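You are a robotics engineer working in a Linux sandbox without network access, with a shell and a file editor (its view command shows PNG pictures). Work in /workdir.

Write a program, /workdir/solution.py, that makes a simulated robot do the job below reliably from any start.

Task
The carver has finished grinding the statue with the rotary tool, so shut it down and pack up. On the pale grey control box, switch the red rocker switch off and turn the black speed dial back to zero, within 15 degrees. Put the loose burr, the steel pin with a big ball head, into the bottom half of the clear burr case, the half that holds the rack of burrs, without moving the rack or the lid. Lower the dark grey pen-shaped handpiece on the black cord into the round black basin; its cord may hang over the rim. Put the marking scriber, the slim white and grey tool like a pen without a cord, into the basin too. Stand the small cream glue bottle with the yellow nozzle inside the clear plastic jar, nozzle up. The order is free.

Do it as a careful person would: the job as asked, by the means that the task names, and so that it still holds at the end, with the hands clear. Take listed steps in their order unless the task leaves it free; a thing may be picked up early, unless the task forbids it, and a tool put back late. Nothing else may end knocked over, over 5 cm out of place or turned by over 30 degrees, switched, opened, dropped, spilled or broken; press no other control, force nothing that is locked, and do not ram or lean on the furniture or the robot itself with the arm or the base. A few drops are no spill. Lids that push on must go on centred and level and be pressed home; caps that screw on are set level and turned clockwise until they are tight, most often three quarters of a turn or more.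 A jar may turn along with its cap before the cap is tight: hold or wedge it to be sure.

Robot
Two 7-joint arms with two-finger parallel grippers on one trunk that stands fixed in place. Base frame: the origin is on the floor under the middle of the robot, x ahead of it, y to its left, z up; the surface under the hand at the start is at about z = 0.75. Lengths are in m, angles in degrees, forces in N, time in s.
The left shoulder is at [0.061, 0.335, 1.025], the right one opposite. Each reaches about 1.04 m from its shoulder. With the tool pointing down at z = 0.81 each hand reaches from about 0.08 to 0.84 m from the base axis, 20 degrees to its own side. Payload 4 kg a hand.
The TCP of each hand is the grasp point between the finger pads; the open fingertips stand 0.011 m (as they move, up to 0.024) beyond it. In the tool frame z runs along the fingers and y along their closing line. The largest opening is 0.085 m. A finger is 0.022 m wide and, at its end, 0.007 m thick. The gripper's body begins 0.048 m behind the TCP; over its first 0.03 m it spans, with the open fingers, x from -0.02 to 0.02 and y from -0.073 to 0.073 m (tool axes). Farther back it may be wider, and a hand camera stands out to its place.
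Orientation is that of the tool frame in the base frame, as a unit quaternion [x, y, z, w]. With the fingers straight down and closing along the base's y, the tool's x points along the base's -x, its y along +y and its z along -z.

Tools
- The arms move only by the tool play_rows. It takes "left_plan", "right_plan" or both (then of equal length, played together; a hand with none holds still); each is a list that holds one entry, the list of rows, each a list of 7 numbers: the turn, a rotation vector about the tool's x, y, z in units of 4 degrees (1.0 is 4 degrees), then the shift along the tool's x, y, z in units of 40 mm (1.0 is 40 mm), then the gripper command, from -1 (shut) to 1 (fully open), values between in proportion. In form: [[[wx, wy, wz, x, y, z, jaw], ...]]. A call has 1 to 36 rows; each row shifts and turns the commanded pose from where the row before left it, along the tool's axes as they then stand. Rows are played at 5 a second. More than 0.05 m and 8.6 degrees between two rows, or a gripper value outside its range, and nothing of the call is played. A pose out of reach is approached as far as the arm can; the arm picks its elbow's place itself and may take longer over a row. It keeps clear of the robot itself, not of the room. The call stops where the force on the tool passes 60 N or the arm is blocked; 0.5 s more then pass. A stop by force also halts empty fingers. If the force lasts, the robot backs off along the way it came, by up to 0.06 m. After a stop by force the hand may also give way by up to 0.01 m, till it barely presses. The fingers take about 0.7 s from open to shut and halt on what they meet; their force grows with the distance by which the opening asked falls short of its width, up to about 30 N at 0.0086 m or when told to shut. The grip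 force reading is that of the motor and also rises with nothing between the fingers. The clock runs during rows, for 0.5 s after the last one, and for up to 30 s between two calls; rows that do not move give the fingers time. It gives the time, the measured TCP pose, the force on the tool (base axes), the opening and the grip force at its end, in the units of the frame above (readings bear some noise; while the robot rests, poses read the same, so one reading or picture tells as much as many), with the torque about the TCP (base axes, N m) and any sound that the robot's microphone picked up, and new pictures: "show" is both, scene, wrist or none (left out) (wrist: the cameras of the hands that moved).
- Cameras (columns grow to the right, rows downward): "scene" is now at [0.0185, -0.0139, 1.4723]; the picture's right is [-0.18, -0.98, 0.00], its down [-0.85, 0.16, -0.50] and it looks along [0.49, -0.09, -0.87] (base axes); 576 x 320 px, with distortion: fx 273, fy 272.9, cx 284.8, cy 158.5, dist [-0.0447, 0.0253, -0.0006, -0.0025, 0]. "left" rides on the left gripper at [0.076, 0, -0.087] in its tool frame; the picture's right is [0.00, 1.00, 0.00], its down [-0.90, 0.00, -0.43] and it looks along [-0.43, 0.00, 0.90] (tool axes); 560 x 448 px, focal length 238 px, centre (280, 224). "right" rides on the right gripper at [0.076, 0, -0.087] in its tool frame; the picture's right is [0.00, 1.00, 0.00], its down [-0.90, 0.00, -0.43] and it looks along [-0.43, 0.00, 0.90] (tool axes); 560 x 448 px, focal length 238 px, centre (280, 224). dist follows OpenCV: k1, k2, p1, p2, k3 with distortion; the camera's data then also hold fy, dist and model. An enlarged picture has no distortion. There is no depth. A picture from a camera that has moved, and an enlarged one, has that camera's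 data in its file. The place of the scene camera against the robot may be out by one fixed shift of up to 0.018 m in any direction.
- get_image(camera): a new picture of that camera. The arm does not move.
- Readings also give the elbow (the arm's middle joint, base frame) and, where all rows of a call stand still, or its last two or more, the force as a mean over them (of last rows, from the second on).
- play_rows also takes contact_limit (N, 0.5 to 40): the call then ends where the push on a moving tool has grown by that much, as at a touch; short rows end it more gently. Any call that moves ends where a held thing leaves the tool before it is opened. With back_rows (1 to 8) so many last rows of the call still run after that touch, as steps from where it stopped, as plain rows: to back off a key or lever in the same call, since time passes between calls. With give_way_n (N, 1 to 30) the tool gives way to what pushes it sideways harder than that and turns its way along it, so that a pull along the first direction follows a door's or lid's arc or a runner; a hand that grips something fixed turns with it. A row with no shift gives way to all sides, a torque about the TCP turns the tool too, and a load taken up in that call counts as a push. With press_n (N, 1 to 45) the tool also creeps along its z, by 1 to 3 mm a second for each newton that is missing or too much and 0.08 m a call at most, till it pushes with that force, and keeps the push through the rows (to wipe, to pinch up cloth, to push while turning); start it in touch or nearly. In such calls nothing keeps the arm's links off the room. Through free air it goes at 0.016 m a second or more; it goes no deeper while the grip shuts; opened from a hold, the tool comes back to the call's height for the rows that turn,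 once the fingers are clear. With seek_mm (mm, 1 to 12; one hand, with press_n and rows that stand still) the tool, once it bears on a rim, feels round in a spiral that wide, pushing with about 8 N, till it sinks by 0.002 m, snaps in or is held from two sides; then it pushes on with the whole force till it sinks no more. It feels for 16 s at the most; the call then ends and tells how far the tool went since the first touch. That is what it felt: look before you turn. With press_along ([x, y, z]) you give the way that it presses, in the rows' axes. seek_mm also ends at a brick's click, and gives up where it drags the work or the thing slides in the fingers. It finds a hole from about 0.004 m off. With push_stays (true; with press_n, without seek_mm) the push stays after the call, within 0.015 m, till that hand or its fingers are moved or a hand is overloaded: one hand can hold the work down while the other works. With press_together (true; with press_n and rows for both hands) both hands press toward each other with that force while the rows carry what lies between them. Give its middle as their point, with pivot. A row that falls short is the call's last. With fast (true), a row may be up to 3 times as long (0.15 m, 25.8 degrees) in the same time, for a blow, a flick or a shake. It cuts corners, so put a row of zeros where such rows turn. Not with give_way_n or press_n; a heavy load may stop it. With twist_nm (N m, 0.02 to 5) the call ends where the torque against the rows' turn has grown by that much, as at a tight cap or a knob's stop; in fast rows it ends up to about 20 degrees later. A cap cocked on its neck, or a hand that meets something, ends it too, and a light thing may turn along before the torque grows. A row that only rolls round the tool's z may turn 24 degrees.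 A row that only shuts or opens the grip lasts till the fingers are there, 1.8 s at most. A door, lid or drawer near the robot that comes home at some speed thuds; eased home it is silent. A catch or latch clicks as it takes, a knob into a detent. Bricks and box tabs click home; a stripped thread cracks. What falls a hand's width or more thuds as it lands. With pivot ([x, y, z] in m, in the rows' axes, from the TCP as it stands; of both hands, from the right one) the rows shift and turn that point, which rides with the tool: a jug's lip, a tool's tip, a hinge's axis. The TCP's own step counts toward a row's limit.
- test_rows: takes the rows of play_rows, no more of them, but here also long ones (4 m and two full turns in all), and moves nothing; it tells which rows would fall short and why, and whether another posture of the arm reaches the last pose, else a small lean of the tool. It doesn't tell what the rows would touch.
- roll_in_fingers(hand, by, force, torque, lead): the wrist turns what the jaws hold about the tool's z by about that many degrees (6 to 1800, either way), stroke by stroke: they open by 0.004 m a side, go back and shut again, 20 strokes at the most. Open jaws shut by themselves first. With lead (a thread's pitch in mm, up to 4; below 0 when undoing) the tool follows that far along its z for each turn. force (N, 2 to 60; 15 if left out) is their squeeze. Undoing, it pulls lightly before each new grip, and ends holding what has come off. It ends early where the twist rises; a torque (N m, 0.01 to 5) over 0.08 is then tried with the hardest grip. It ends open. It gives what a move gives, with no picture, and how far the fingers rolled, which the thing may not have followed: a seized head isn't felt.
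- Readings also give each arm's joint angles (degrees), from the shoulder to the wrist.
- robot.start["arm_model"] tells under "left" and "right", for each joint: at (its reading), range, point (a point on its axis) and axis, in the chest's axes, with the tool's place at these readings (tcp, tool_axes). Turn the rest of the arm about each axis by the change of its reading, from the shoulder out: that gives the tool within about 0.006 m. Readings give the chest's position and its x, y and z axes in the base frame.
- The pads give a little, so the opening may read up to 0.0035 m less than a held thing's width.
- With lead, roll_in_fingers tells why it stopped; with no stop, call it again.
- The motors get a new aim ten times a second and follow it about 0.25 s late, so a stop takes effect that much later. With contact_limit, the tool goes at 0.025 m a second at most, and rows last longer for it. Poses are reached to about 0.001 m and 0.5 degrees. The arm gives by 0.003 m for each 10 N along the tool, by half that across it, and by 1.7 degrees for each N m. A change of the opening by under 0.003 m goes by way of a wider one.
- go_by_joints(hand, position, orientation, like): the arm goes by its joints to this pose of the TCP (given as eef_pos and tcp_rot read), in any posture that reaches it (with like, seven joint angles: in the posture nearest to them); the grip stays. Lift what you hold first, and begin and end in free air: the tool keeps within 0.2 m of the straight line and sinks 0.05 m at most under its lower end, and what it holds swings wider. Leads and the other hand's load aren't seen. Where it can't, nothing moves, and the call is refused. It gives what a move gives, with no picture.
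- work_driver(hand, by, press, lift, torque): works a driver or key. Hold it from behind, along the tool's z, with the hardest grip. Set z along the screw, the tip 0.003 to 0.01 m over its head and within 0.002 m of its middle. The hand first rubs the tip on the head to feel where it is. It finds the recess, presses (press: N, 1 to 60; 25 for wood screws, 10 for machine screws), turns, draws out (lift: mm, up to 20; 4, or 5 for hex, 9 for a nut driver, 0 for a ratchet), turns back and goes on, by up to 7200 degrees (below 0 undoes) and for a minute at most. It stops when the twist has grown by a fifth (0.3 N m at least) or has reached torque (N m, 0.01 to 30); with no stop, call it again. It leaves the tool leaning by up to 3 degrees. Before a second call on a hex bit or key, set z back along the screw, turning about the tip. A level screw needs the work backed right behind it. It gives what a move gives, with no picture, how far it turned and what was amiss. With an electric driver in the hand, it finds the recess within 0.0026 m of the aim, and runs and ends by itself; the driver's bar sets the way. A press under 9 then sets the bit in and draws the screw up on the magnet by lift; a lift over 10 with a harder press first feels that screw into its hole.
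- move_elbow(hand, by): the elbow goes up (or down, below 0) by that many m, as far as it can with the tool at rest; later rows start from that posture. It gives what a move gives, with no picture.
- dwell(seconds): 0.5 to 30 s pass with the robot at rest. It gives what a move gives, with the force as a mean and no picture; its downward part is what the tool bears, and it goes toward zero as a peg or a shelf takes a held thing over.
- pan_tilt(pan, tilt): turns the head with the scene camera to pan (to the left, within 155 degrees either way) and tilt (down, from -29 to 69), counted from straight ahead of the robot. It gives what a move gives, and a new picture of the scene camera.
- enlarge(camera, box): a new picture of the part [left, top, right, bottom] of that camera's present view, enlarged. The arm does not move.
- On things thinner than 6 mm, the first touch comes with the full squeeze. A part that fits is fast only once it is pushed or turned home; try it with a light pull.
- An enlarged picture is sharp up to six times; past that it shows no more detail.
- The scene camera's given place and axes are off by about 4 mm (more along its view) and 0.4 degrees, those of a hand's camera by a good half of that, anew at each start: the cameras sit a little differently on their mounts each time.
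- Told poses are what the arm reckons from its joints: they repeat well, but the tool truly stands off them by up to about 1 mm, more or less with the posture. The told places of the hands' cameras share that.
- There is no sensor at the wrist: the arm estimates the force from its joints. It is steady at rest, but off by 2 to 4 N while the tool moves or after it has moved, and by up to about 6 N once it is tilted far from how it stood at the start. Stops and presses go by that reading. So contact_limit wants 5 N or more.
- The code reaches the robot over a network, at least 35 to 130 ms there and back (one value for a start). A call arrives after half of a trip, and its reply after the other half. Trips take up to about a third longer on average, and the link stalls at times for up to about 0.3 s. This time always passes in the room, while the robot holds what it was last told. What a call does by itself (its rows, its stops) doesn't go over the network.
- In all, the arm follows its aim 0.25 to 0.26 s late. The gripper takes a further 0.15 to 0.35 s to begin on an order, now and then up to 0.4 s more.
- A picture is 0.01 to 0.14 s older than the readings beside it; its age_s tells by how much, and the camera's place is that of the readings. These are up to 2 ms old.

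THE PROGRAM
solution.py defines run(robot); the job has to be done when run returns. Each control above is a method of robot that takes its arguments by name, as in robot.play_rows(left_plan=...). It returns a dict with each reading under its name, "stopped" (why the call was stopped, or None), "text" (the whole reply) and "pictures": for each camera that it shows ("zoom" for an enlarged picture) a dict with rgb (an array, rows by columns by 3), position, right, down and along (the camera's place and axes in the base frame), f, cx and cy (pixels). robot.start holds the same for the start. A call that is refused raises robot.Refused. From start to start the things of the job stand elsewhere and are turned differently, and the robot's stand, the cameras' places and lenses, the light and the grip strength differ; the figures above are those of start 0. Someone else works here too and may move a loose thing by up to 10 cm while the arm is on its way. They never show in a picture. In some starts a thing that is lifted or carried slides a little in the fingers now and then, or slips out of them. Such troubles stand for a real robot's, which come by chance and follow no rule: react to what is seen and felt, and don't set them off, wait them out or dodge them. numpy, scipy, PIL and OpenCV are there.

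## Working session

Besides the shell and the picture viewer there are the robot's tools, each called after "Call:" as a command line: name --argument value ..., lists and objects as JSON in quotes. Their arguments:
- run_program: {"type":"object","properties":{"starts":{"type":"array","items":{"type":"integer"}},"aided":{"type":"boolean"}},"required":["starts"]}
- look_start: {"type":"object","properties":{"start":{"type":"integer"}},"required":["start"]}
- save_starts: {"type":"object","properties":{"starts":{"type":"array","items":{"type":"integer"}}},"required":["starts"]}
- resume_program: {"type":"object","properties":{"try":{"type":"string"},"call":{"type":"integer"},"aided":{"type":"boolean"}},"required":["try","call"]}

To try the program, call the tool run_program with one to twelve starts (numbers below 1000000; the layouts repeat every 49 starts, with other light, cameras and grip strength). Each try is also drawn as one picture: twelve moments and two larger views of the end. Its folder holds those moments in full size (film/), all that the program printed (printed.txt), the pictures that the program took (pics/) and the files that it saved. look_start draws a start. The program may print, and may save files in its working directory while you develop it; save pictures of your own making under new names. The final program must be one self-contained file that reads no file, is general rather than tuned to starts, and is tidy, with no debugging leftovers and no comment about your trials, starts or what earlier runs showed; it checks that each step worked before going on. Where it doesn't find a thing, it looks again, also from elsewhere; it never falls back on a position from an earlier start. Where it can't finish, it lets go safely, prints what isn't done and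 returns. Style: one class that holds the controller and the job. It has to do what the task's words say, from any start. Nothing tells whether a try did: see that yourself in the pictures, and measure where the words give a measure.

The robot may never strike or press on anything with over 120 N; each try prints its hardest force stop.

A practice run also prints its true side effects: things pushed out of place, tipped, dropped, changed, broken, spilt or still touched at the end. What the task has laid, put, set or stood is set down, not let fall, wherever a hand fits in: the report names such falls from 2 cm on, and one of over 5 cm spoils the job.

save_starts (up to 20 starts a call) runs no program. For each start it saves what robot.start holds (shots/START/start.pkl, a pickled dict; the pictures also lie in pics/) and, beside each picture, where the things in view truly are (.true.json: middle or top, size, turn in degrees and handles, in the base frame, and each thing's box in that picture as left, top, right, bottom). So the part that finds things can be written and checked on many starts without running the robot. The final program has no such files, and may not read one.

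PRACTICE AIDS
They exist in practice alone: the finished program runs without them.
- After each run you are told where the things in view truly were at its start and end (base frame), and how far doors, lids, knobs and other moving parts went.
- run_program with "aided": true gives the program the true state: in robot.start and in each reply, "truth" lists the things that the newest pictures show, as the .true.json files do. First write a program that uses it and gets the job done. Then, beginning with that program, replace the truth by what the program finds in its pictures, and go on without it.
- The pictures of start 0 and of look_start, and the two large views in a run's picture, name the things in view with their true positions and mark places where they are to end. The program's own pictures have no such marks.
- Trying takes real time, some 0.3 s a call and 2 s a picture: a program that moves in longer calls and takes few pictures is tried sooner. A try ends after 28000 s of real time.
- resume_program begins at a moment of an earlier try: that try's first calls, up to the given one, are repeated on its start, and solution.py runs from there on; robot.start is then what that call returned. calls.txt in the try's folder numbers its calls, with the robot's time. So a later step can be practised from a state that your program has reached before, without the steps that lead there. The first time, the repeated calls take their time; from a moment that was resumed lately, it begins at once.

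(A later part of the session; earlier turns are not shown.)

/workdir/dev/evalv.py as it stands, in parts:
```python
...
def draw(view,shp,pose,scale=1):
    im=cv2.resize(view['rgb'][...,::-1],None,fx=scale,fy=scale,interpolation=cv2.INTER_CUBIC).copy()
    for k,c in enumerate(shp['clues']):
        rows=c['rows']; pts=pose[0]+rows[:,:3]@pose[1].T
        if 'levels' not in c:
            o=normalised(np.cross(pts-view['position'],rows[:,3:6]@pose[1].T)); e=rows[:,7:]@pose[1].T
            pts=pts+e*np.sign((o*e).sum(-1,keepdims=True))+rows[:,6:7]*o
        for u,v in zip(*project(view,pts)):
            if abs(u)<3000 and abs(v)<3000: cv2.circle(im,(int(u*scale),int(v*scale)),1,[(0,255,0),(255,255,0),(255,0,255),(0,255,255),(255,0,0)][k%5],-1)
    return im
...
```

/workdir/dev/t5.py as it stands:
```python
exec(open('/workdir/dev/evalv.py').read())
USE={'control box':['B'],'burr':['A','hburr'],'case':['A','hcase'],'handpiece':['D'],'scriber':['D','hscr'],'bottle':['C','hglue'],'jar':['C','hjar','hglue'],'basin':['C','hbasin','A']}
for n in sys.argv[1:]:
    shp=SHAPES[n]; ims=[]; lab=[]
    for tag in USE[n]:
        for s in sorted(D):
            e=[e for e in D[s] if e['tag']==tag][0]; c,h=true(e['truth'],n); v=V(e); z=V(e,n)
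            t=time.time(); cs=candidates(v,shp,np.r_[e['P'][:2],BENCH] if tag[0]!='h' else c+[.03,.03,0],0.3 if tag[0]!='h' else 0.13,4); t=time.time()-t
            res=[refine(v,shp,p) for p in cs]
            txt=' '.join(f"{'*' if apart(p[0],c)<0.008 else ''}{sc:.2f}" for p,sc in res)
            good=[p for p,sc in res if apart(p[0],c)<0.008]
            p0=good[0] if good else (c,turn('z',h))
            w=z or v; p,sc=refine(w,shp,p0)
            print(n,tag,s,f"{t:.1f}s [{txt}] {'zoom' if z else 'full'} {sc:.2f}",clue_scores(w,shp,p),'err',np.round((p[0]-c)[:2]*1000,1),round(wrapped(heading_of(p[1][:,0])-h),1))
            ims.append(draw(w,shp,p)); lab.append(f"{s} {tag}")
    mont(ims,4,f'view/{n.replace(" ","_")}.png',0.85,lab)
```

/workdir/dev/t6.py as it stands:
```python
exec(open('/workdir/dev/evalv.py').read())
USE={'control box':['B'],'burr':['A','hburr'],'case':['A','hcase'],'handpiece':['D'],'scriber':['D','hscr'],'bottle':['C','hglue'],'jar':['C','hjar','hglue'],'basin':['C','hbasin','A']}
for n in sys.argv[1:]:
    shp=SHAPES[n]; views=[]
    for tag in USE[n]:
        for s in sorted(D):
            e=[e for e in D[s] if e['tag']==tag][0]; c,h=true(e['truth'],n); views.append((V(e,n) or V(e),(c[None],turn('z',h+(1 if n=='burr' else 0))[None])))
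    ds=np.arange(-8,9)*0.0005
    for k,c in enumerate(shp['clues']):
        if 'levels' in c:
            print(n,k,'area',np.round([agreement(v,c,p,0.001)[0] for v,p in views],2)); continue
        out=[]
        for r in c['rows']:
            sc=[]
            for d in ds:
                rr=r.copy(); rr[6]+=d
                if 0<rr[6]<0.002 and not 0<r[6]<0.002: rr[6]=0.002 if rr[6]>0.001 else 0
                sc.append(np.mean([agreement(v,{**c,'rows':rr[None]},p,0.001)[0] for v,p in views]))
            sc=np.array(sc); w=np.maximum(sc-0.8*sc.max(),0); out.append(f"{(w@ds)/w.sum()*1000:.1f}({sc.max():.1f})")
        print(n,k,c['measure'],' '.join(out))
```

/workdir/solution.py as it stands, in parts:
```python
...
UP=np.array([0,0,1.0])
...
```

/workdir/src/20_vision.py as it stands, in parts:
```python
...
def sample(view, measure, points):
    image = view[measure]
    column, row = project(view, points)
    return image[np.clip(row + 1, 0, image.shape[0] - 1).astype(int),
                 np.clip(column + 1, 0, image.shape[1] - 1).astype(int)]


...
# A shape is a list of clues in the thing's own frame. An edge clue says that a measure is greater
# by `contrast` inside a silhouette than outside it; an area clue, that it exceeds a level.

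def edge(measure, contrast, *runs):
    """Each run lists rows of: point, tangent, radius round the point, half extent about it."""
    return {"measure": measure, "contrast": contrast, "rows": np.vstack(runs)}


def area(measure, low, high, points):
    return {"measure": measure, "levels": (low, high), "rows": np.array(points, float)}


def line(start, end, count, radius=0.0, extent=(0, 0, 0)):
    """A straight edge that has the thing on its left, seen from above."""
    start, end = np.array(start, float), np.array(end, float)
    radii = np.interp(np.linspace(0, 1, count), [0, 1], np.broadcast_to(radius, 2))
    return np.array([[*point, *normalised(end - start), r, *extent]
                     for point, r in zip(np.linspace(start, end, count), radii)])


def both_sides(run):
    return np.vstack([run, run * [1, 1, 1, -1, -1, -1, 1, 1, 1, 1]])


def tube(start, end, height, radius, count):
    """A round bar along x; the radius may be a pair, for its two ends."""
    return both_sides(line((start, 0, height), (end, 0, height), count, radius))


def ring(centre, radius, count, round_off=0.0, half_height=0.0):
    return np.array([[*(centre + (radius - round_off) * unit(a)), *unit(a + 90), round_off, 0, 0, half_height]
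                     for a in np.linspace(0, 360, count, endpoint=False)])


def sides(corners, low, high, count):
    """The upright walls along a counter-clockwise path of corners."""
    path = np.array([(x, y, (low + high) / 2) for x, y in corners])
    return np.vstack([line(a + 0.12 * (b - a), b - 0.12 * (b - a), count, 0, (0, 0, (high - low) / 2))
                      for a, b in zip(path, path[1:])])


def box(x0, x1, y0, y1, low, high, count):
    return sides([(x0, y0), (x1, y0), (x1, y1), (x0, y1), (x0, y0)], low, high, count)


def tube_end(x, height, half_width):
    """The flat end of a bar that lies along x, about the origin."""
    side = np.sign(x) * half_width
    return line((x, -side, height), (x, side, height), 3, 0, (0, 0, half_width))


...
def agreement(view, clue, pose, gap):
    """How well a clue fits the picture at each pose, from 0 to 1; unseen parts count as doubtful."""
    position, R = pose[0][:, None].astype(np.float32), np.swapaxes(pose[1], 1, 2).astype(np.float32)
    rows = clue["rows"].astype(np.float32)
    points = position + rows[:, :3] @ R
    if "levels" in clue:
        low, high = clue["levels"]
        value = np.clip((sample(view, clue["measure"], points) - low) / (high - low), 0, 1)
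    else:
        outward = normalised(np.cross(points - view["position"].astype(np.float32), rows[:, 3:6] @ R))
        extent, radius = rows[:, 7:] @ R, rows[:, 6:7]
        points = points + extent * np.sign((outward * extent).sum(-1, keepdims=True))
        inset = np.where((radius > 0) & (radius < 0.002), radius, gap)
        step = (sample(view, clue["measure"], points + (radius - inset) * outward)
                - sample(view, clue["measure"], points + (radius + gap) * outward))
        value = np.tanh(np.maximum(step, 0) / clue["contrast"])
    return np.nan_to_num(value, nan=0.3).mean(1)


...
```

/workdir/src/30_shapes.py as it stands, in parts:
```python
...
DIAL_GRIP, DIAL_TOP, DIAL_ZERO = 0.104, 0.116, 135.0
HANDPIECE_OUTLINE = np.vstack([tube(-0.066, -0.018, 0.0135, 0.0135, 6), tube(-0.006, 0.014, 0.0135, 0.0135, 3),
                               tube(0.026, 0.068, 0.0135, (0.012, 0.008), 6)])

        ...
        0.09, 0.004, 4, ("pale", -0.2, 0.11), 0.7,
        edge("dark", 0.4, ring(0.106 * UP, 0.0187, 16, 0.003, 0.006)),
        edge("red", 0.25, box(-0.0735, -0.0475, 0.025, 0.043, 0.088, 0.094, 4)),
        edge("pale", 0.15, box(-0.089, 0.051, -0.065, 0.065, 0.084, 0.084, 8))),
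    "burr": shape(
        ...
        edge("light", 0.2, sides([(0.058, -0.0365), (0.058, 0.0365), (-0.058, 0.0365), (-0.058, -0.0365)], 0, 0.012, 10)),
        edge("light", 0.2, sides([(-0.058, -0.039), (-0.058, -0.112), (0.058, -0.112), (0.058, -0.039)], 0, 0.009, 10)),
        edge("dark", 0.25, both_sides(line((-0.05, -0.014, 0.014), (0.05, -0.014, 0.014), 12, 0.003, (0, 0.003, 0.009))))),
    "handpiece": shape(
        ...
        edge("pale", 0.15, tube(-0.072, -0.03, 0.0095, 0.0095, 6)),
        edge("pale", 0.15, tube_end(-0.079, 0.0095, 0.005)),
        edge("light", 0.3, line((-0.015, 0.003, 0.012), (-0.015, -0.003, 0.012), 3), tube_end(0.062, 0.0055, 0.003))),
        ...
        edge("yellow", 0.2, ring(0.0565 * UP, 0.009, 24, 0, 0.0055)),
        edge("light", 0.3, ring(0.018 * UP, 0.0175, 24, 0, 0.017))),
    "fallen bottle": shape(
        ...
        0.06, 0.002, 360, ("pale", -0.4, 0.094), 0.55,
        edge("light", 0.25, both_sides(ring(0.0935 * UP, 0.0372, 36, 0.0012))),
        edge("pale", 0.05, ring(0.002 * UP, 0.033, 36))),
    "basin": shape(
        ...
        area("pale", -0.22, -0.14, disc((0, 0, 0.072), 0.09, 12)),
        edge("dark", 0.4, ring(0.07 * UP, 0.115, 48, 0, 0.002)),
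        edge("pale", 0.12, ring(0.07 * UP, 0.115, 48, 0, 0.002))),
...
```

View /workdir/view/jar.png

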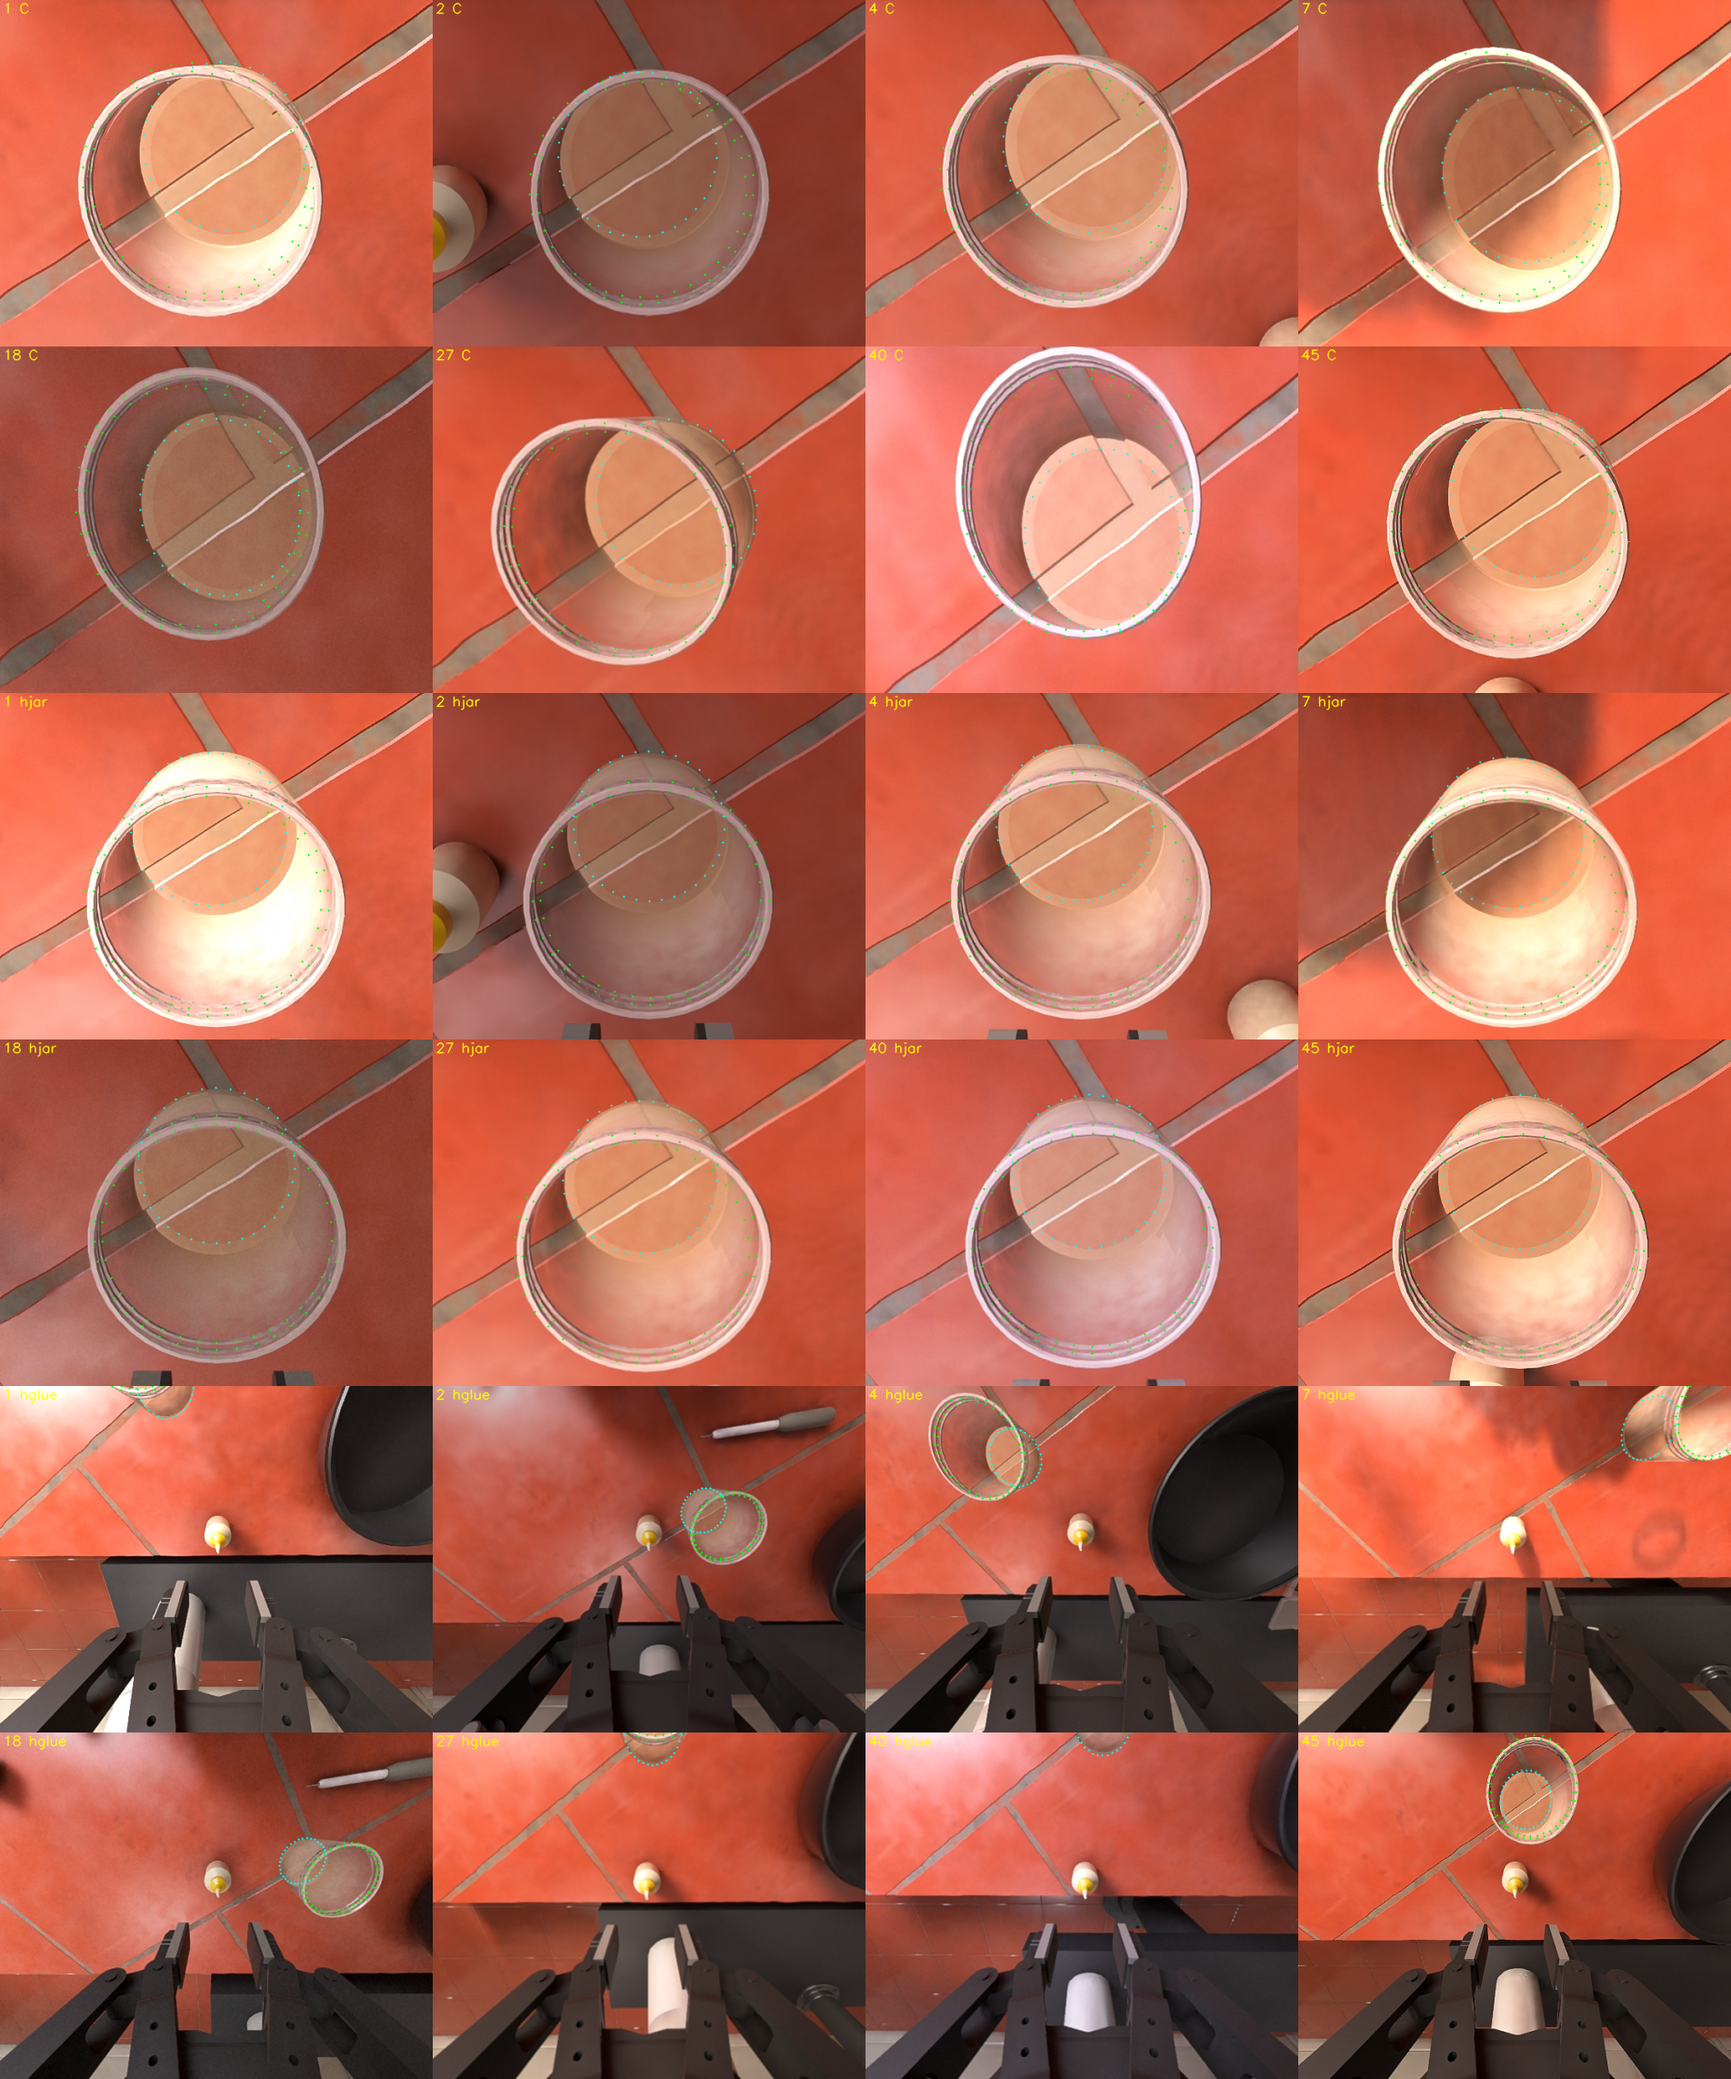

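```bash
cd /workdir; ls runs/007_start0 runs/007_start0/pics | head -70; cut -c1-210 runs/007_start0/log.txt | tail -62
```

```text
runs/007_start0:
calls.txt
film
film.png
log.txt
pics
printed.txt
solution.py

runs/007_start0/pics:
000_left.json
000_left.png
000_right.json
000_right.png
000_scene.json
000_scene.png
004_right.json
004_right.png
005_zoom.json
005_zoom.png
010_right.json
010_right.png
011_zoom.json
011_zoom.png
020_right.json
020_right.png
029_right.json
029_right.png
038_right.json
038_right.png
041_right.json
041_right.png
047_right.json
047_right.png
050_right.json
050_right.png
053_right.json
053_right.png
055_right.json
055_right.png
058_right.json
058_right.png
062_left.json
062_left.png
067_left.json
067_left.png
070_left.json
070_left.png
076_left.json
076_left.png
078_left.json
078_left.png
083_left.json
083_left.png
084_scene.json
084_scene.png
086_left.json
086_left.png
092_left.json
092_left.png
095_left.json
095_left.png
099_left.json
099_left.png
101_left.json
101_left.png
103_left.json
103_left.png
107_left.json
107_left.png
t=47.9 r at [ 0.7938 -0.3461  0.8664] err [ 0.  -0.1  0.5] 0.1d F [-0.9, -1.4, -0.3] M [0.2, -0.19, 0.07] w 0.0375 g 23.5 q [  0  55 -14  59  36  52 -59] stop None
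t=49.6 r at [ 0.7934 -0.3476  0.8663] err [-0.7  5.7 -0.4] 55.9d F [-1.1, -0.5, 0.5] M [-0.09, 0.02, -0.03] w 0.0373 g 23.4 q [ -6  54 -19  63  36  46 -46] stop stopped in row 6 (right hand): the torque grew by
t=51.6 r at [ 0.7934 -0.3476  0.8663] err [0. 0. 0.] 0.0d F [-0.1, -1.4, -0.9] M [0.1, -0.06, 0.02] w 0.0547 g 0.1 q [ -6  54 -19  63  36  46 -46] stop None
t=52.4 r at [ 0.7928 -0.3479  0.9063] err [-0.6 -0.3  0. ] 0.1d F [-0.1, 0.0, -1.3] M [0.03, -0.06, 0.01] w 0.0547 g 0.1 q [ -6  51 -20  61  34  51 -43] stop None
      TRUE speed dial {'centre': [0.799, -0.35, 0.853], 'now': 2.7}
      TRUE motor control box {'centre': [0.78, -0.35, 0.794], 'yaw': -90.0, 'tilt': 0, 'foot_top_z': [0.75, 0.838]}
t=54.3 r at [ 0.5501 -0.3492  0.9991] err [ 0.1  0.8 -0.9] 0.6d F [0.7, 0.0, -0.4] M [0.08, 0.15, -0.07] w 0.0547 g 0.1 q [-29  24 -38  91  18  60 -13] stop None
t=56.3 r at [ 0.3849 -0.3899  0.8318] err [-1.1  0.1  1.8] 0.5d F [0.6, -0.6, -1.6] M [0.01, 0.02, -0.02] w 0.0179 g 0.1 q [-35  28 -32 124  25  35 -15] stop None
t=60.2 r at [ 0.386  -0.3898  0.7741] err [ 0.   0.2 14.1] 0.4d F [0.1, -1.1, 1.2] M [0.17, 0.01, 0.01] w 0.0179 g 0.0 q [-28  35 -23 127  34  24 -24] stop stopped in row 16 (right hand): the force on the tool 
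t=61.0 r at [ 0.3866 -0.3902  0.7753] err [ 0.6 -0.4  0.5] 0.0d F [0.0, 1.1, -0.9] M [-0.18, 0.02, -0.04] w 0.0179 g 0.1 q [-28  35 -23 127  34  24 -23] stop None
t=62.6 r at [ 0.3866 -0.3903  0.7753] err [ 0.  -0.1  0. ] 0.5d F [0.1, 0.6, 1.8] M [-0.1, 0.02, 0.03] w 0.0028 g 24.8 q [-27  35 -23 127  34  24 -24] stop None
t=64.2 r at [ 0.3863 -0.3902  0.8651] err [-0.3  0.1 -0.2] 0.0d F [0.7, -0.3, -2.9] M [0.06, 0.16, -0.19] w 0.0028 g 24.2 q [-37  23 -35 122  21  41 -12] stop None
      TRUE round burr {'centre': [0.385, -0.391, 0.843], 'yaw': -92.0, 'tilt': 87, 'foot_top_z': [0.836, 0.849]}
t=66.0 r at [ 0.3016 -0.2656  0.8642] err [-0.1  0.4  0.3] 0.5d F [-0.2, 0.6, 0.8] M [-0.02, -0.08, -0.18] w 0.0028 g 24.6 q [ 12  23 -31 128  34  54 -72] stop None
t=67.2 r at [ 0.3021 -0.2557  0.8081] err [-0.4 -0.9 -0.6] 0.3d F [0.2, 0.5, 0.9] M [0.15, -0.07, -0.07] w 0.0028 g 24.4 q [ 17  33 -26 130  42  46 -82] stop None
t=69.3 r at [ 0.3024 -0.2657  0.7813] err [0.7 0.3 0.4] 0.2d F [0.4, -0.6, -0.4] M [-0.03, 0.06, 0.02] w 0.0028 g 23.9 q [ 19  36 -22 132  48  40 -87] stop None
      TRUE round burr {'centre': [0.301, -0.274, 0.761], 'yaw': -96.0, 'tilt': 87, 'foot_top_z': [0.754, 0.767]}
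t=71.0 r at [ 0.3023 -0.2657  0.7813] err [-0.1  0.   0. ] 0.0d F [0.3, -0.4, 1.3] M [0.14, -0.13, -0.08] w 0.008 g 0.0 q [ 19  36 -22 132  48  40 -87] stop None
      TRUE round burr {'centre': [0.299, -0.284, 0.757], 'yaw': 74.0, 'tilt': 87, 'foot_top_z': [0.752, 0.762]}
t=72.9 r at [ 0.3043 -0.2319  0.8649] err [-0.4  0.2  0.2] 0.2d F [0.3, -1.2, -0.4] M [0.12, 0.0, -0.21] w 0.008 g 0.1 q [ 16  26 -32 124  33  57 -75] stop None
      TRUE round burr {'centre': [0.299, -0.284, 0.757], 'yaw': 74.0, 'tilt': 87, 'foot_top_z': [0.752, 0.762]}
      TRUE burr case_top {'yaw': -4.0}
t=75.4 r at [ 0.3506 -0.45    1.0508] err [0.6 0.  0.8] 0.5d F [0.6, 0.2, -0.6] M [-0.01, -0.02, -0.11] w 0.008 g 0.1 q [-38   2 -16 104   1  74  22] stop None
t=78.8 l at [0.5113 0.1815 0.8954] err [ 0.8  0.2 -0.1] 0.2d F [0.7, -1.3, -0.2] M [0.4, -0.2, -0.04] w 0.0453 g 0.1 q [17 31 -1 94  1 55 63] stop None
t=84.3 l at [0.5111 0.1818 0.7756] err [0.6 0.5 0.1] 0.2d F [1.0, -1.4, 0.4] M [0.39, -0.13, 0.04] w 0.0453 g 0.0 q [ 18  43   0 100   0  38  64] stop None
t=86.1 l at [0.511  0.1819 0.7758] err [-0.1  0.1  0.2] 0.1d F [0.9, -1.2, 0.5] M [0.36, -0.12, -0.11] w 0.0177 g 30.0 q [ 18  42   0 100   0  38  64] stop None
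t=87.9 l at [0.5097 0.181  0.8947] err [-0.8 -0.3 -0.8] 0.1d F [0.1, -1.4, -1.0] M [0.38, -0.15, -0.13] w 0.0177 g 29.6 q [17 31 -1 94  1 55 63] stop None
      TRUE marking scriber {'centre': [0.506, 0.212, 0.878], 'yaw': 98.0, 'tilt': 7, 'foot_top_z': [0.868, 0.888]}
t=90.9 l at [ 0.3727 -0.0304  0.8954] err [ 0.7 -0.4 -0.1] 0.3d F [0.5, -0.6, 0.5] M [0.13, -0.06, -0.21] w 0.0177 g 30.0 q [ 61  32  19  94 -12  56 -39] stop None
t=92.4 l at [ 0.3726 -0.0299  0.8146] err [ 0.6  0.1 -0.9] 0.1d F [1.7, -1.1, -0.3] M [0.21, 0.02, 0.04] w 0.0177 g 29.5 q [ 59  39  16  99 -14  44 -36] stop None
t=95.2 l at [ 0.3718 -0.0296  0.7796] err [-0.2  0.4  4.1] 0.1d F [0.5, -1.7, 0.0] M [0.12, -0.15, 0.17] w 0.0177 g 29.9 q [ 59  43  16 100 -17  39 -34] stop stopped in row 10 (left hand): the force on the tool
      TRUE marking scriber {'centre': [0.342, -0.029, 0.763], 'yaw': -180.0, 'tilt': 7, 'foot_top_z': [0.752, 0.773]}
t=96.6 l at [ 0.3718 -0.0296  0.7796] err [0. 0. 0.] 0.0d F [0.3, -1.6, -0.5] M [0.25, -0.22, 0.11] w 0.0357 g 0.1 q [ 59  43  16 100 -17  39 -34] stop None
t=97.9 l at [ 0.3717 -0.0302  0.9058] err [-0.3 -0.2  0.3] 0.1d F [2.7, -2.2, -0.3] M [0.33, 0.3, -0.11] w 0.0357 g 0.0 q [ 62  31  19  93 -12  58 -39] stop None
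      TRUE marking scriber {'centre': [0.342, -0.029, 0.763], 'yaw': -180.0, 'tilt': 9, 'foot_top_z': [0.753, 0.773]}
t=100.7 l at [0.6496 0.2133 0.8963] err [-0.5  1.1 -0.2] 0.3d F [0.4, -0.6, 0.0] M [0.14, -0.25, 0.04] w 0.0557 g 0.1 q [ 24  48  28  64 -21  72 -34] stop None
t=106.2 l at [0.6499 0.2115 0.776 ] err [-0.2 -0.7 -0.5] 0.1d F [0.6, -0.4, -0.9] M [0.02, -0.27, -0.03] w 0.0557 g 0.0 q [ 24  56  26  71 -25  58 -31] stop None
t=107.6 l at [0.6504 0.2122 0.7761] err [0.5 0.7 0.1] 0.1d F [1.2, -1.2, -0.8] M [0.27, -0.18, -0.14] w 0.0283 g 29.4 q [ 24  56  26  71 -25  58 -31] stop None
t=109.4 l at [0.6501 0.2119 0.8862] err [-0.  -0.3 -0.3] 0.1d F [0.9, -1.0, -4.0] M [0.23, 0.0, 0.0] w 0.0283 g 29.8 q [ 24  49  28  65 -22  71 -34] stop None
      TRUE rotary handpiece {'centre': [0.676, 0.232, 0.873], 'yaw': 126.0, 'tilt': 91, 'foot_top_z': [0.858, 0.889]}
t=114.0 l at [ 0.373  -0.0242  0.8868] err [0.9 0.7 0.3] 0.2d F [0.8, -0.9, -1.1] M [0.18, -0.17, -0.02] w 0.0283 g 29.8 q [  82   40   55   96  -37   63 -146] stop None
t=115.5 l at [ 0.3721 -0.0265  0.8184] err [ 0.  -1.6  1.9] 0.6d F [3.0, -2.8, 1.2] M [-0.09, 0.02, -0.1] w 0.0283 g 29.4 q [  79   46   50  101  -43   54 -141] stop None
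t=117.2 l at [ 0.3736 -0.0274  0.8085] err [ 1.5 -2.5 32. ] 0.6d F [1.7, -2.1, 1.5] M [0.11, 0.02, -0.06] w 0.0283 g 29.4 q [  79   46   49  102  -44   52 -140] stop stopped in row 5 (left hand): the force on t
      TRUE rotary handpiece {'centre': [0.355, -0.004, 0.786], 'yaw': -140.0, 'tilt': 111, 'foot_top_z': [0.745, 0.828]}
t=118.5 l at [ 0.3737 -0.0273  0.8076] err [ 0.1  0.1 -0.9] 0.5d F [2.3, -1.6, 0.4] M [0.37, 0.22, -0.09] w 0.0449 g 0.2 q [  79   47   49  101  -44   52 -140] stop None
t=119.9 l at [ 0.3715 -0.0244  0.9064] err [-0.6  0.5 -0.1] 0.1d F [0.1, -0.9, -1.0] M [0.28, -0.21, 0.15] w 0.0449 g 0.1 q [  83   38   56   96  -35   64 -147] stop None
      TRUE rotary handpiece {'centre': [0.358, -0.002, 0.786], 'yaw': -158.0, 'tilt': 111, 'foot_top_z': [0.739, 0.833]}
t=125.0 l at [0.2375 0.2251 0.9473] err [-0.8  0.4 -0.6] 0.3d F [1.1, -1.6, 0.0] M [0.45, -0.01, -0.09] w 0.0407 g 0.1 q [ 56   5  28 124  -2  66   5] stop None
t=130.5 l at [0.238  0.2249 0.828 ] err [-0.3  0.2  0.1] 0.2d F [0.8, -2.0, 0.1] M [0.28, -0.08, -0.01] w 0.0407 g 0.1 q [ 51  23  26 134 -13  40  18] stop None
t=132.1 l at [0.2379 0.2249 0.8281] err [-0.1  0.   0.1] 0.0d F [0.7, -1.9, 0.2] M [0.4, -0.09, 0.07] w 0.0189 g 29.8 q [ 51  23  26 134 -13  40  18] stop None
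t=134.0 l at [0.2384 0.2239 0.9429] err [ 0.1 -0.8  0. ] 0.0d F [0.7, -1.9, -1.1] M [0.66, -0.11, -0.06] w 0.0189 g 29.7 q [ 56   6  28 124  -2  65   5] stop None
      TRUE glue bottle {'centre': [0.234, 0.227, 0.914], 'yaw': -176.0, 'tilt': 0, 'foot_top_z': [0.865, 0.963]}
t=136.5 l at [0.4058 0.2669 0.9416] err [ 0.5  0.2 -1.3] 0.2d F [1.1, -2.4, -1.1] M [0.56, -0.01, -0.07] w 0.0189 g 29.6 q [ 38  25  34 101  -7  72  30] stop None
t=140.6 l at [0.4055 0.2664 0.8582] err [ 0.2 -0.3  0.3] 0.2d F [0.9, -1.2, 0.3] M [0.5, -0.02, 0.03] w 0.0189 g 29.7 q [ 36  33  32 108 -12  58  33] stop None
t=143.5 l at [0.4049 0.2668 0.8322] err [-0.4  0.1  4.3] 0.0d F [1.0, -1.6, -0.9] M [0.5, 0.04, -0.13] w 0.0189 g 30.1 q [ 35  36  31 109 -14  54  34] stop stopped in row 11 (left hand): the force on the tool c
      TRUE glue bottle {'centre': [0.401, 0.27, 0.803], 'yaw': 180.0, 'tilt': 1, 'foot_top_z': [0.754, 0.852]}
      TRUE plastic jar {'centre': [0.4, 0.27, 0.797], 'yaw': -90.0, 'tilt': 0, 'foot_top_z': [0.75, 0.844]}
t=145.0 l at [0.405  0.2668 0.8322] err [0.1 0.  0. ] 0.0d F [1.0, -1.3, -1.2] M [0.44, 0.09, -0.11] w 0.0255 g 0.1 q [ 35  36  31 109 -14  54  34] stop None
t=147.6 l at [0.4043 0.2672 0.9275] err [-1.   0.5 -0.4] 0.1d F [1.0, -2.5, -1.9] M [0.5, -0.1, -0.31] w 0.0255 g 0.1 q [ 37  26  33 103  -8  69  30] stop None
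      TRUE glue bottle {'centre': [0.4, 0.27, 0.803], 'yaw': 179.0, 'tilt': 0, 'foot_top_z': [0.754, 0.852]}
      TRUE plastic jar {'centre': [0.4, 0.27, 0.797], 'yaw': -90.0, 'tilt': 0, 'foot_top_z': [0.75, 0.844]}
t=150.3 l at [0.3518 0.4492 1.0497] err [ 1.8 -0.8 -0.3] 0.2d F [1.4, -0.9, -0.5] M [0.29, 0.09, 0.06] w 0.0255 g 0.2 q [ 23   1  47 105  -1  74  24] stop None
```

```bash
cd /workdir; python3 - <<'EOF'
s=open('src/20_vision.py').read()
s=s.replace('''def line(start, end''','''def busy(measure, low, high, points):
    return {"measure": measure, "changes": (low, high), "rows": np.array(points, float)}


def line(start, end''',1)
s=s.replace('''    else:
        outward =''','''    elif "changes" in clue:
        low, high = clue["changes"]
        value = np.clip((np.abs(np.diff(sample(view, clue["measure"], points))) - low) / (high - low), 0, 1)
    else:
        outward =''',1)
s=s.replace('''# by `contrast` inside a silhouette than outside it; an area clue, that it exceeds a level.''','''# by `contrast` inside a silhouette than outside it; an area clue, that it exceeds a level; a busy
# clue, that it keeps changing along a row of points.''')
open('src/20_vision.py','w').write(s)
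s=open('src/30_shapes.py').read()
s=s.replace('''edge("dark", 0.4, ring(0.106 * UP, 0.0187, 16, 0.003, 0.006)),''','''edge("dark", 0.4, ring(0.1035 * UP, 0.018, 20, 0.003, 0.005)),''')
s=s.replace('''box(-0.0735, -0.0475, 0.025, 0.043, 0.088, 0.094, 4)''','''box(-0.0738, -0.0475, 0.0247, 0.0433, 0.088, 0.092, 4)''')
s=s.replace('''box(-0.089, 0.051, -0.065, 0.065, 0.084, 0.084, 8)''','''sides([(-0.089, -0.067), (0.0545, -0.067), (0.0545, 0.067), (-0.089, 0.067)], 0.084, 0.084, 8)''')
s=s.replace('''        edge("dark", 0.25, both_sides(line((-0.05, -0.014, 0.014), (0.05, -0.014, 0.014), 12, 0.003, (0, 0.003, 0.009))))),''','''        busy("light", 0.03, 0.15, [(x, -0.004, 0.045) for x in np.linspace(-0.05, 0.05, 30)]),
        area("pale", -0.26, -0.16, [(x, -0.013, 0.018) for x in np.linspace(-0.045, 0.045, 10)])),''')
s=s.replace("(-0.058, -0.112), (0.058, -0.112)","(-0.058, -0.1127), (0.058, -0.1127)")
s=s.replace('''ring(0.0935 * UP, 0.0372, 36, 0.0012)''','''ring(0.0935 * UP, 0.0396, 36, 0.0013)''').replace("ring(0.002 * UP, 0.033, 36)","ring(0.002 * UP, 0.0355, 36)")
s=s.replace("ring(0.07 * UP, 0.115, 48, 0, 0.002)","ring(0.07 * UP, 0.1145, 48, 0, 0.002)")
s=s.replace("tube(-0.066, -0.018, 0.0135, 0.0135, 6), tube(-0.006, 0.014, 0.0135, 0.0135, 3),","tube(-0.066, -0.024, 0.0135, 0.0133, 6), tube(-0.006, 0.014, 0.0135, 0.0133, 3),").replace("tube(0.026, 0.068, 0.0135, (0.012, 0.008), 6)","tube(0.026, 0.068, 0.0135, (0.0112, 0.007), 6)")
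s=s.replace("tube_end(-0.079, 0.0095, 0.005)","tube_end(-0.078, 0.0095, 0.005)")
s=s.replace("ring(0.018 * UP, 0.0175, 24, 0, 0.017)","ring(0.02 * UP, 0.0177, 24, 0, 0.019)")
open('src/30_shapes.py','w').write(s)
EOF
sed -i "s/if 'levels' not in c:/if 'contrast' in c:/" dev/evalv.py; sed -i "s/if 'levels' in c:/if 'contrast' not in c:/" dev/t6.py
python3 dev/t5.py "control box" case jar| cut -c1-130; python3 dev/t6.py "control box"
```

```text
control box B 1 1.2s [*0.85 0.46 *0.51 *0.69] zoom 0.84 [0.82 0.76 0.95] err [0.5 1. ] 0.2
control box B 2 1.1s [*0.89 0.43 *0.52 *0.53] zoom 0.90 [0.85 0.88 0.97] err [1.1 0.7] 0.5
control box B 4 1.1s [*0.88 0.46 0.48 0.32] zoom 0.84 [0.81 0.76 0.95] err [0.2 0.1] -0.1
control box B 7 1.3s [*0.90 0.44 *0.49 *0.65] zoom 0.84 [0.77 0.79 0.95] err [ 3.  -1.8] -0.3
control box B 18 1.3s [*0.91 *0.73 0.43 0.38] zoom 0.84 [0.8  0.79 0.94] err [0.6 0.9] 0.3
control box B 27 1.2s [*0.91 0.49 *0.70 *0.73] zoom 0.84 [0.8  0.79 0.94] err [ 0.  -0.9] -0.2
control box B 40 1.6s [*0.91 0.46 *0.46 *0.71] zoom 0.85 [0.76 0.81 0.98] err [-0.5 -1.8] -0.7
control box B 45 1.2s [*0.92 0.43 0.47 0.38] zoom 0.89 [0.85 0.85 0.96] err [ 1.  -0.4] -0.2
case A 1 4.7s [*0.89 0.72 0.61 *0.76] zoom 0.89 [0.85 0.92 0.81 1.  ] err [-0.9  1.2] -0.4
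case A 2 4.4s [*0.91 0.64 0.58 0.59] zoom 0.77 [0.77 0.59 0.79 1.  ] err [2.5 0.2] -1.2
case A 4 4.5s [*0.88 0.72 *0.77 0.58] zoom 0.83 [0.71 0.76 0.9  0.96] err [-1.2 -0.6] 0.6
case A 7 5.7s [*0.91 0.66 0.64 0.62] zoom 0.91 [0.91 0.91 0.91 0.9 ] err [ 1.9 -0.6] -0.5
case A 18 5.1s [*0.91 0.64 0.60 *0.72] zoom 0.91 [0.88 0.86 0.9  1.  ] err [-0.9  1.4] -0.6
case A 27 4.3s [*0.80 0.62 0.60 *0.65] zoom 0.81 [0.9  0.52 0.92 0.98] err [-0.7 -1.2] 0.1
case A 40 5.6s [*0.94 *0.78 0.62 0.62] zoom 0.86 [0.94 0.68 0.84 1.  ] err [-0.4 -1.4] 0.4
case A 45 4.7s [*0.92 0.77 0.76 0.70] zoom 0.89 [0.85 0.81 0.89 1.  ] err [ 1.1 -0.8] 0.0
case hcase 1 0.9s [*0.85 *0.70 0.58 0.56] zoom 0.86 [0.71 0.93 0.83 1.  ] err [0.3 2.2] 0.1
case hcase 2 0.8s [*0.86 0.67 *0.76 0.52] zoom 0.83 [0.95 0.91 0.7  0.78] err [0.7 2. ] -0.3
case hcase 4 0.8s [*0.86 0.72 *0.81 0.58] zoom 0.82 [0.7  0.77 0.86 0.97] err [-2.2 -1.2] 0.7
case hcase 7 1.0s [*0.87 *0.68 0.64 0.60] zoom 0.87 [0.72 0.94 0.84 0.99] err [ 0.5 -3. ] -0.7
case hcase 18 1.0s [*0.86 0.68 0.62 *0.61] zoom 0.85 [0.7  0.92 0.81 1.  ] err [ 1.7 -0.2] -0.3
case hcase 27 1.1s [*0.87 0.53 0.54 0.56] zoom 0.84 [0.8  0.85 0.75 0.95] err [-1.   0.7] -0.1
case hcase 40 1.0s [*0.85 *0.82 0.55 0.58] zoom 0.84 [0.75 0.87 0.81 0.93] err [-1.8  0.2] 0.6
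case hcase 45 1.1s [*0.91 *0.80 0.65 0.66] zoom 0.89 [0.95 0.73 0.9  1.  ] err [-0.8 -2. ] -0.1
jar C 1 0.6s [*0.69] zoom 0.66 [0.8  0.53] err [2.5 0.9] 0.0
jar C 2 0.4s [*0.62] zoom 0.60 [0.93 0.38] err [0.6 0.9] 0.0
jar C 4 0.4s [*0.69] zoom 0.68 [0.9  0.52] err [ 0.9 -0.8] 0.0
jar C 7 0.4s [*0.45] zoom 0.38 [0.83 0.18] err [-0.  -0.7] 0.0
jar C 18 0.6s [*0.62] zoom 0.60 [0.95 0.38] err [1. 1.] 0.0
jar C 27 0.4s [*0.77] zoom 0.79 [0.93 0.67] err [-2.  -0.1] 0.0
jar C 40 0.6s [*0.83] zoom 0.79 [0.9  0.69] err [ 0.1 -2.4] 0.0
jar C 45 0.3s [*0.68] zoom 0.63 [0.82 0.48] err [-0. -1.] 0.0
jar hjar 1 0.1s [*0.62] zoom 0.65 [0.79 0.54] err [2.5 0.5] 0.0
jar hjar 2 0.1s [*0.68] zoom 0.66 [0.89 0.49] err [0.5 0.8] 0.0
jar hjar 4 0.1s [*0.66] zoom 0.64 [0.87 0.46] err [ 1.2 -0.2] 0.0
jar hjar 7 0.1s [*0.63] zoom 0.62 [0.84 0.45] err [ 1.2 -0.5] 0.0
jar hjar 18 0.1s [*0.70] zoom 0.68 [0.91 0.51] err [1.5 0.2] 0.0
jar hjar 27 0.1s [*0.67] zoom 0.67 [0.87 0.51] err [-0.8  0.5] 0.0
jar hjar 40 0.1s [*0.69] zoom 0.64 [0.82 0.49] err [ 0.7 -1.5] 0.0
jar hjar 45 0.0s [*0.62] zoom 0.59 [0.77 0.46] err [ 0.3 -0.7] 0.0
jar hglue 1 0.0s [] full 0.44 [0.35 0.56] err [2.3 0.2] 0.0
jar hglue 2 0.1s [*0.67] full 0.67 [0.9 0.5] err [1.5 1.3] 0.0
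jar hglue 4 0.1s [*0.86] full 0.86 [0.93 0.79] err [ 0.8 -1. ] 0.0
jar hglue 7 0.0s [*0.52] full 0.52 [0.45 0.59] err [1.5 1.8] 0.0
jar hglue 18 0.1s [*0.69] full 0.69 [0.93 0.51] err [1.3 0.8] 0.0
jar hglue 27 0.0s [] full 0.45 [0.35 0.59] err [-2.5  0.5] 0.0
jar hglue 40 0.0s [] full 0.40 [0.3  0.52] err [ 1.7 -2. ] 0.0
jar hglue 45 0.0s [*0.62] full 0.62 [0.86 0.45] err [0.3 0. ] 0.0
control box 0 dark -0.9(0.8) -0.4(0.8) -1.2(0.7) -2.5(0.7) -2.6(0.8) -0.9(0.5) -0.1(0.8) -1.0(0.8) -1.1(0.8) -1.2(0.9) -1.1(0.9) -1.1(0.8) -0.9(0.8) -0.1(0.9) 0.5(0.9) 0.5(0.8) 0.1(0.8) -0.1(0.8) -0.4(0.8) -0.3(0.7)
control box 1 red 0.2(0.8) 0.4(0.8) 0.4(0.8) 0.4(0.8) 0.5(0.7) 0.5(0.7) 0.5(0.7) 1.6(0.3) -2.9(0.8) -2.7(0.8) -2.5(0.7) -1.3(0.8) 0.1(0.7) 0.3(0.8) 0.3(0.8) 0.2(0.7)
control box 2 pale 0.4(0.8) 0.4(0.8) 0.4(0.8) 0.4(0.7) 0.3(0.7) 0.2(0.6) 0.4(0.6) 0.1(0.6) 0.5(0.8) 0.4(0.8) 0.4(0.8) 0.4(0.8) 0.4(0.8) 0.4(0.8) 0.4(0.8) 0.5(0.8) -0.2(0.6) -0.6(0.6) -0.1(0.6) 0.1(0.6) -0.0(0.7) -0.0(0.7) 0.1(0.7) 0.0(0.5)
```

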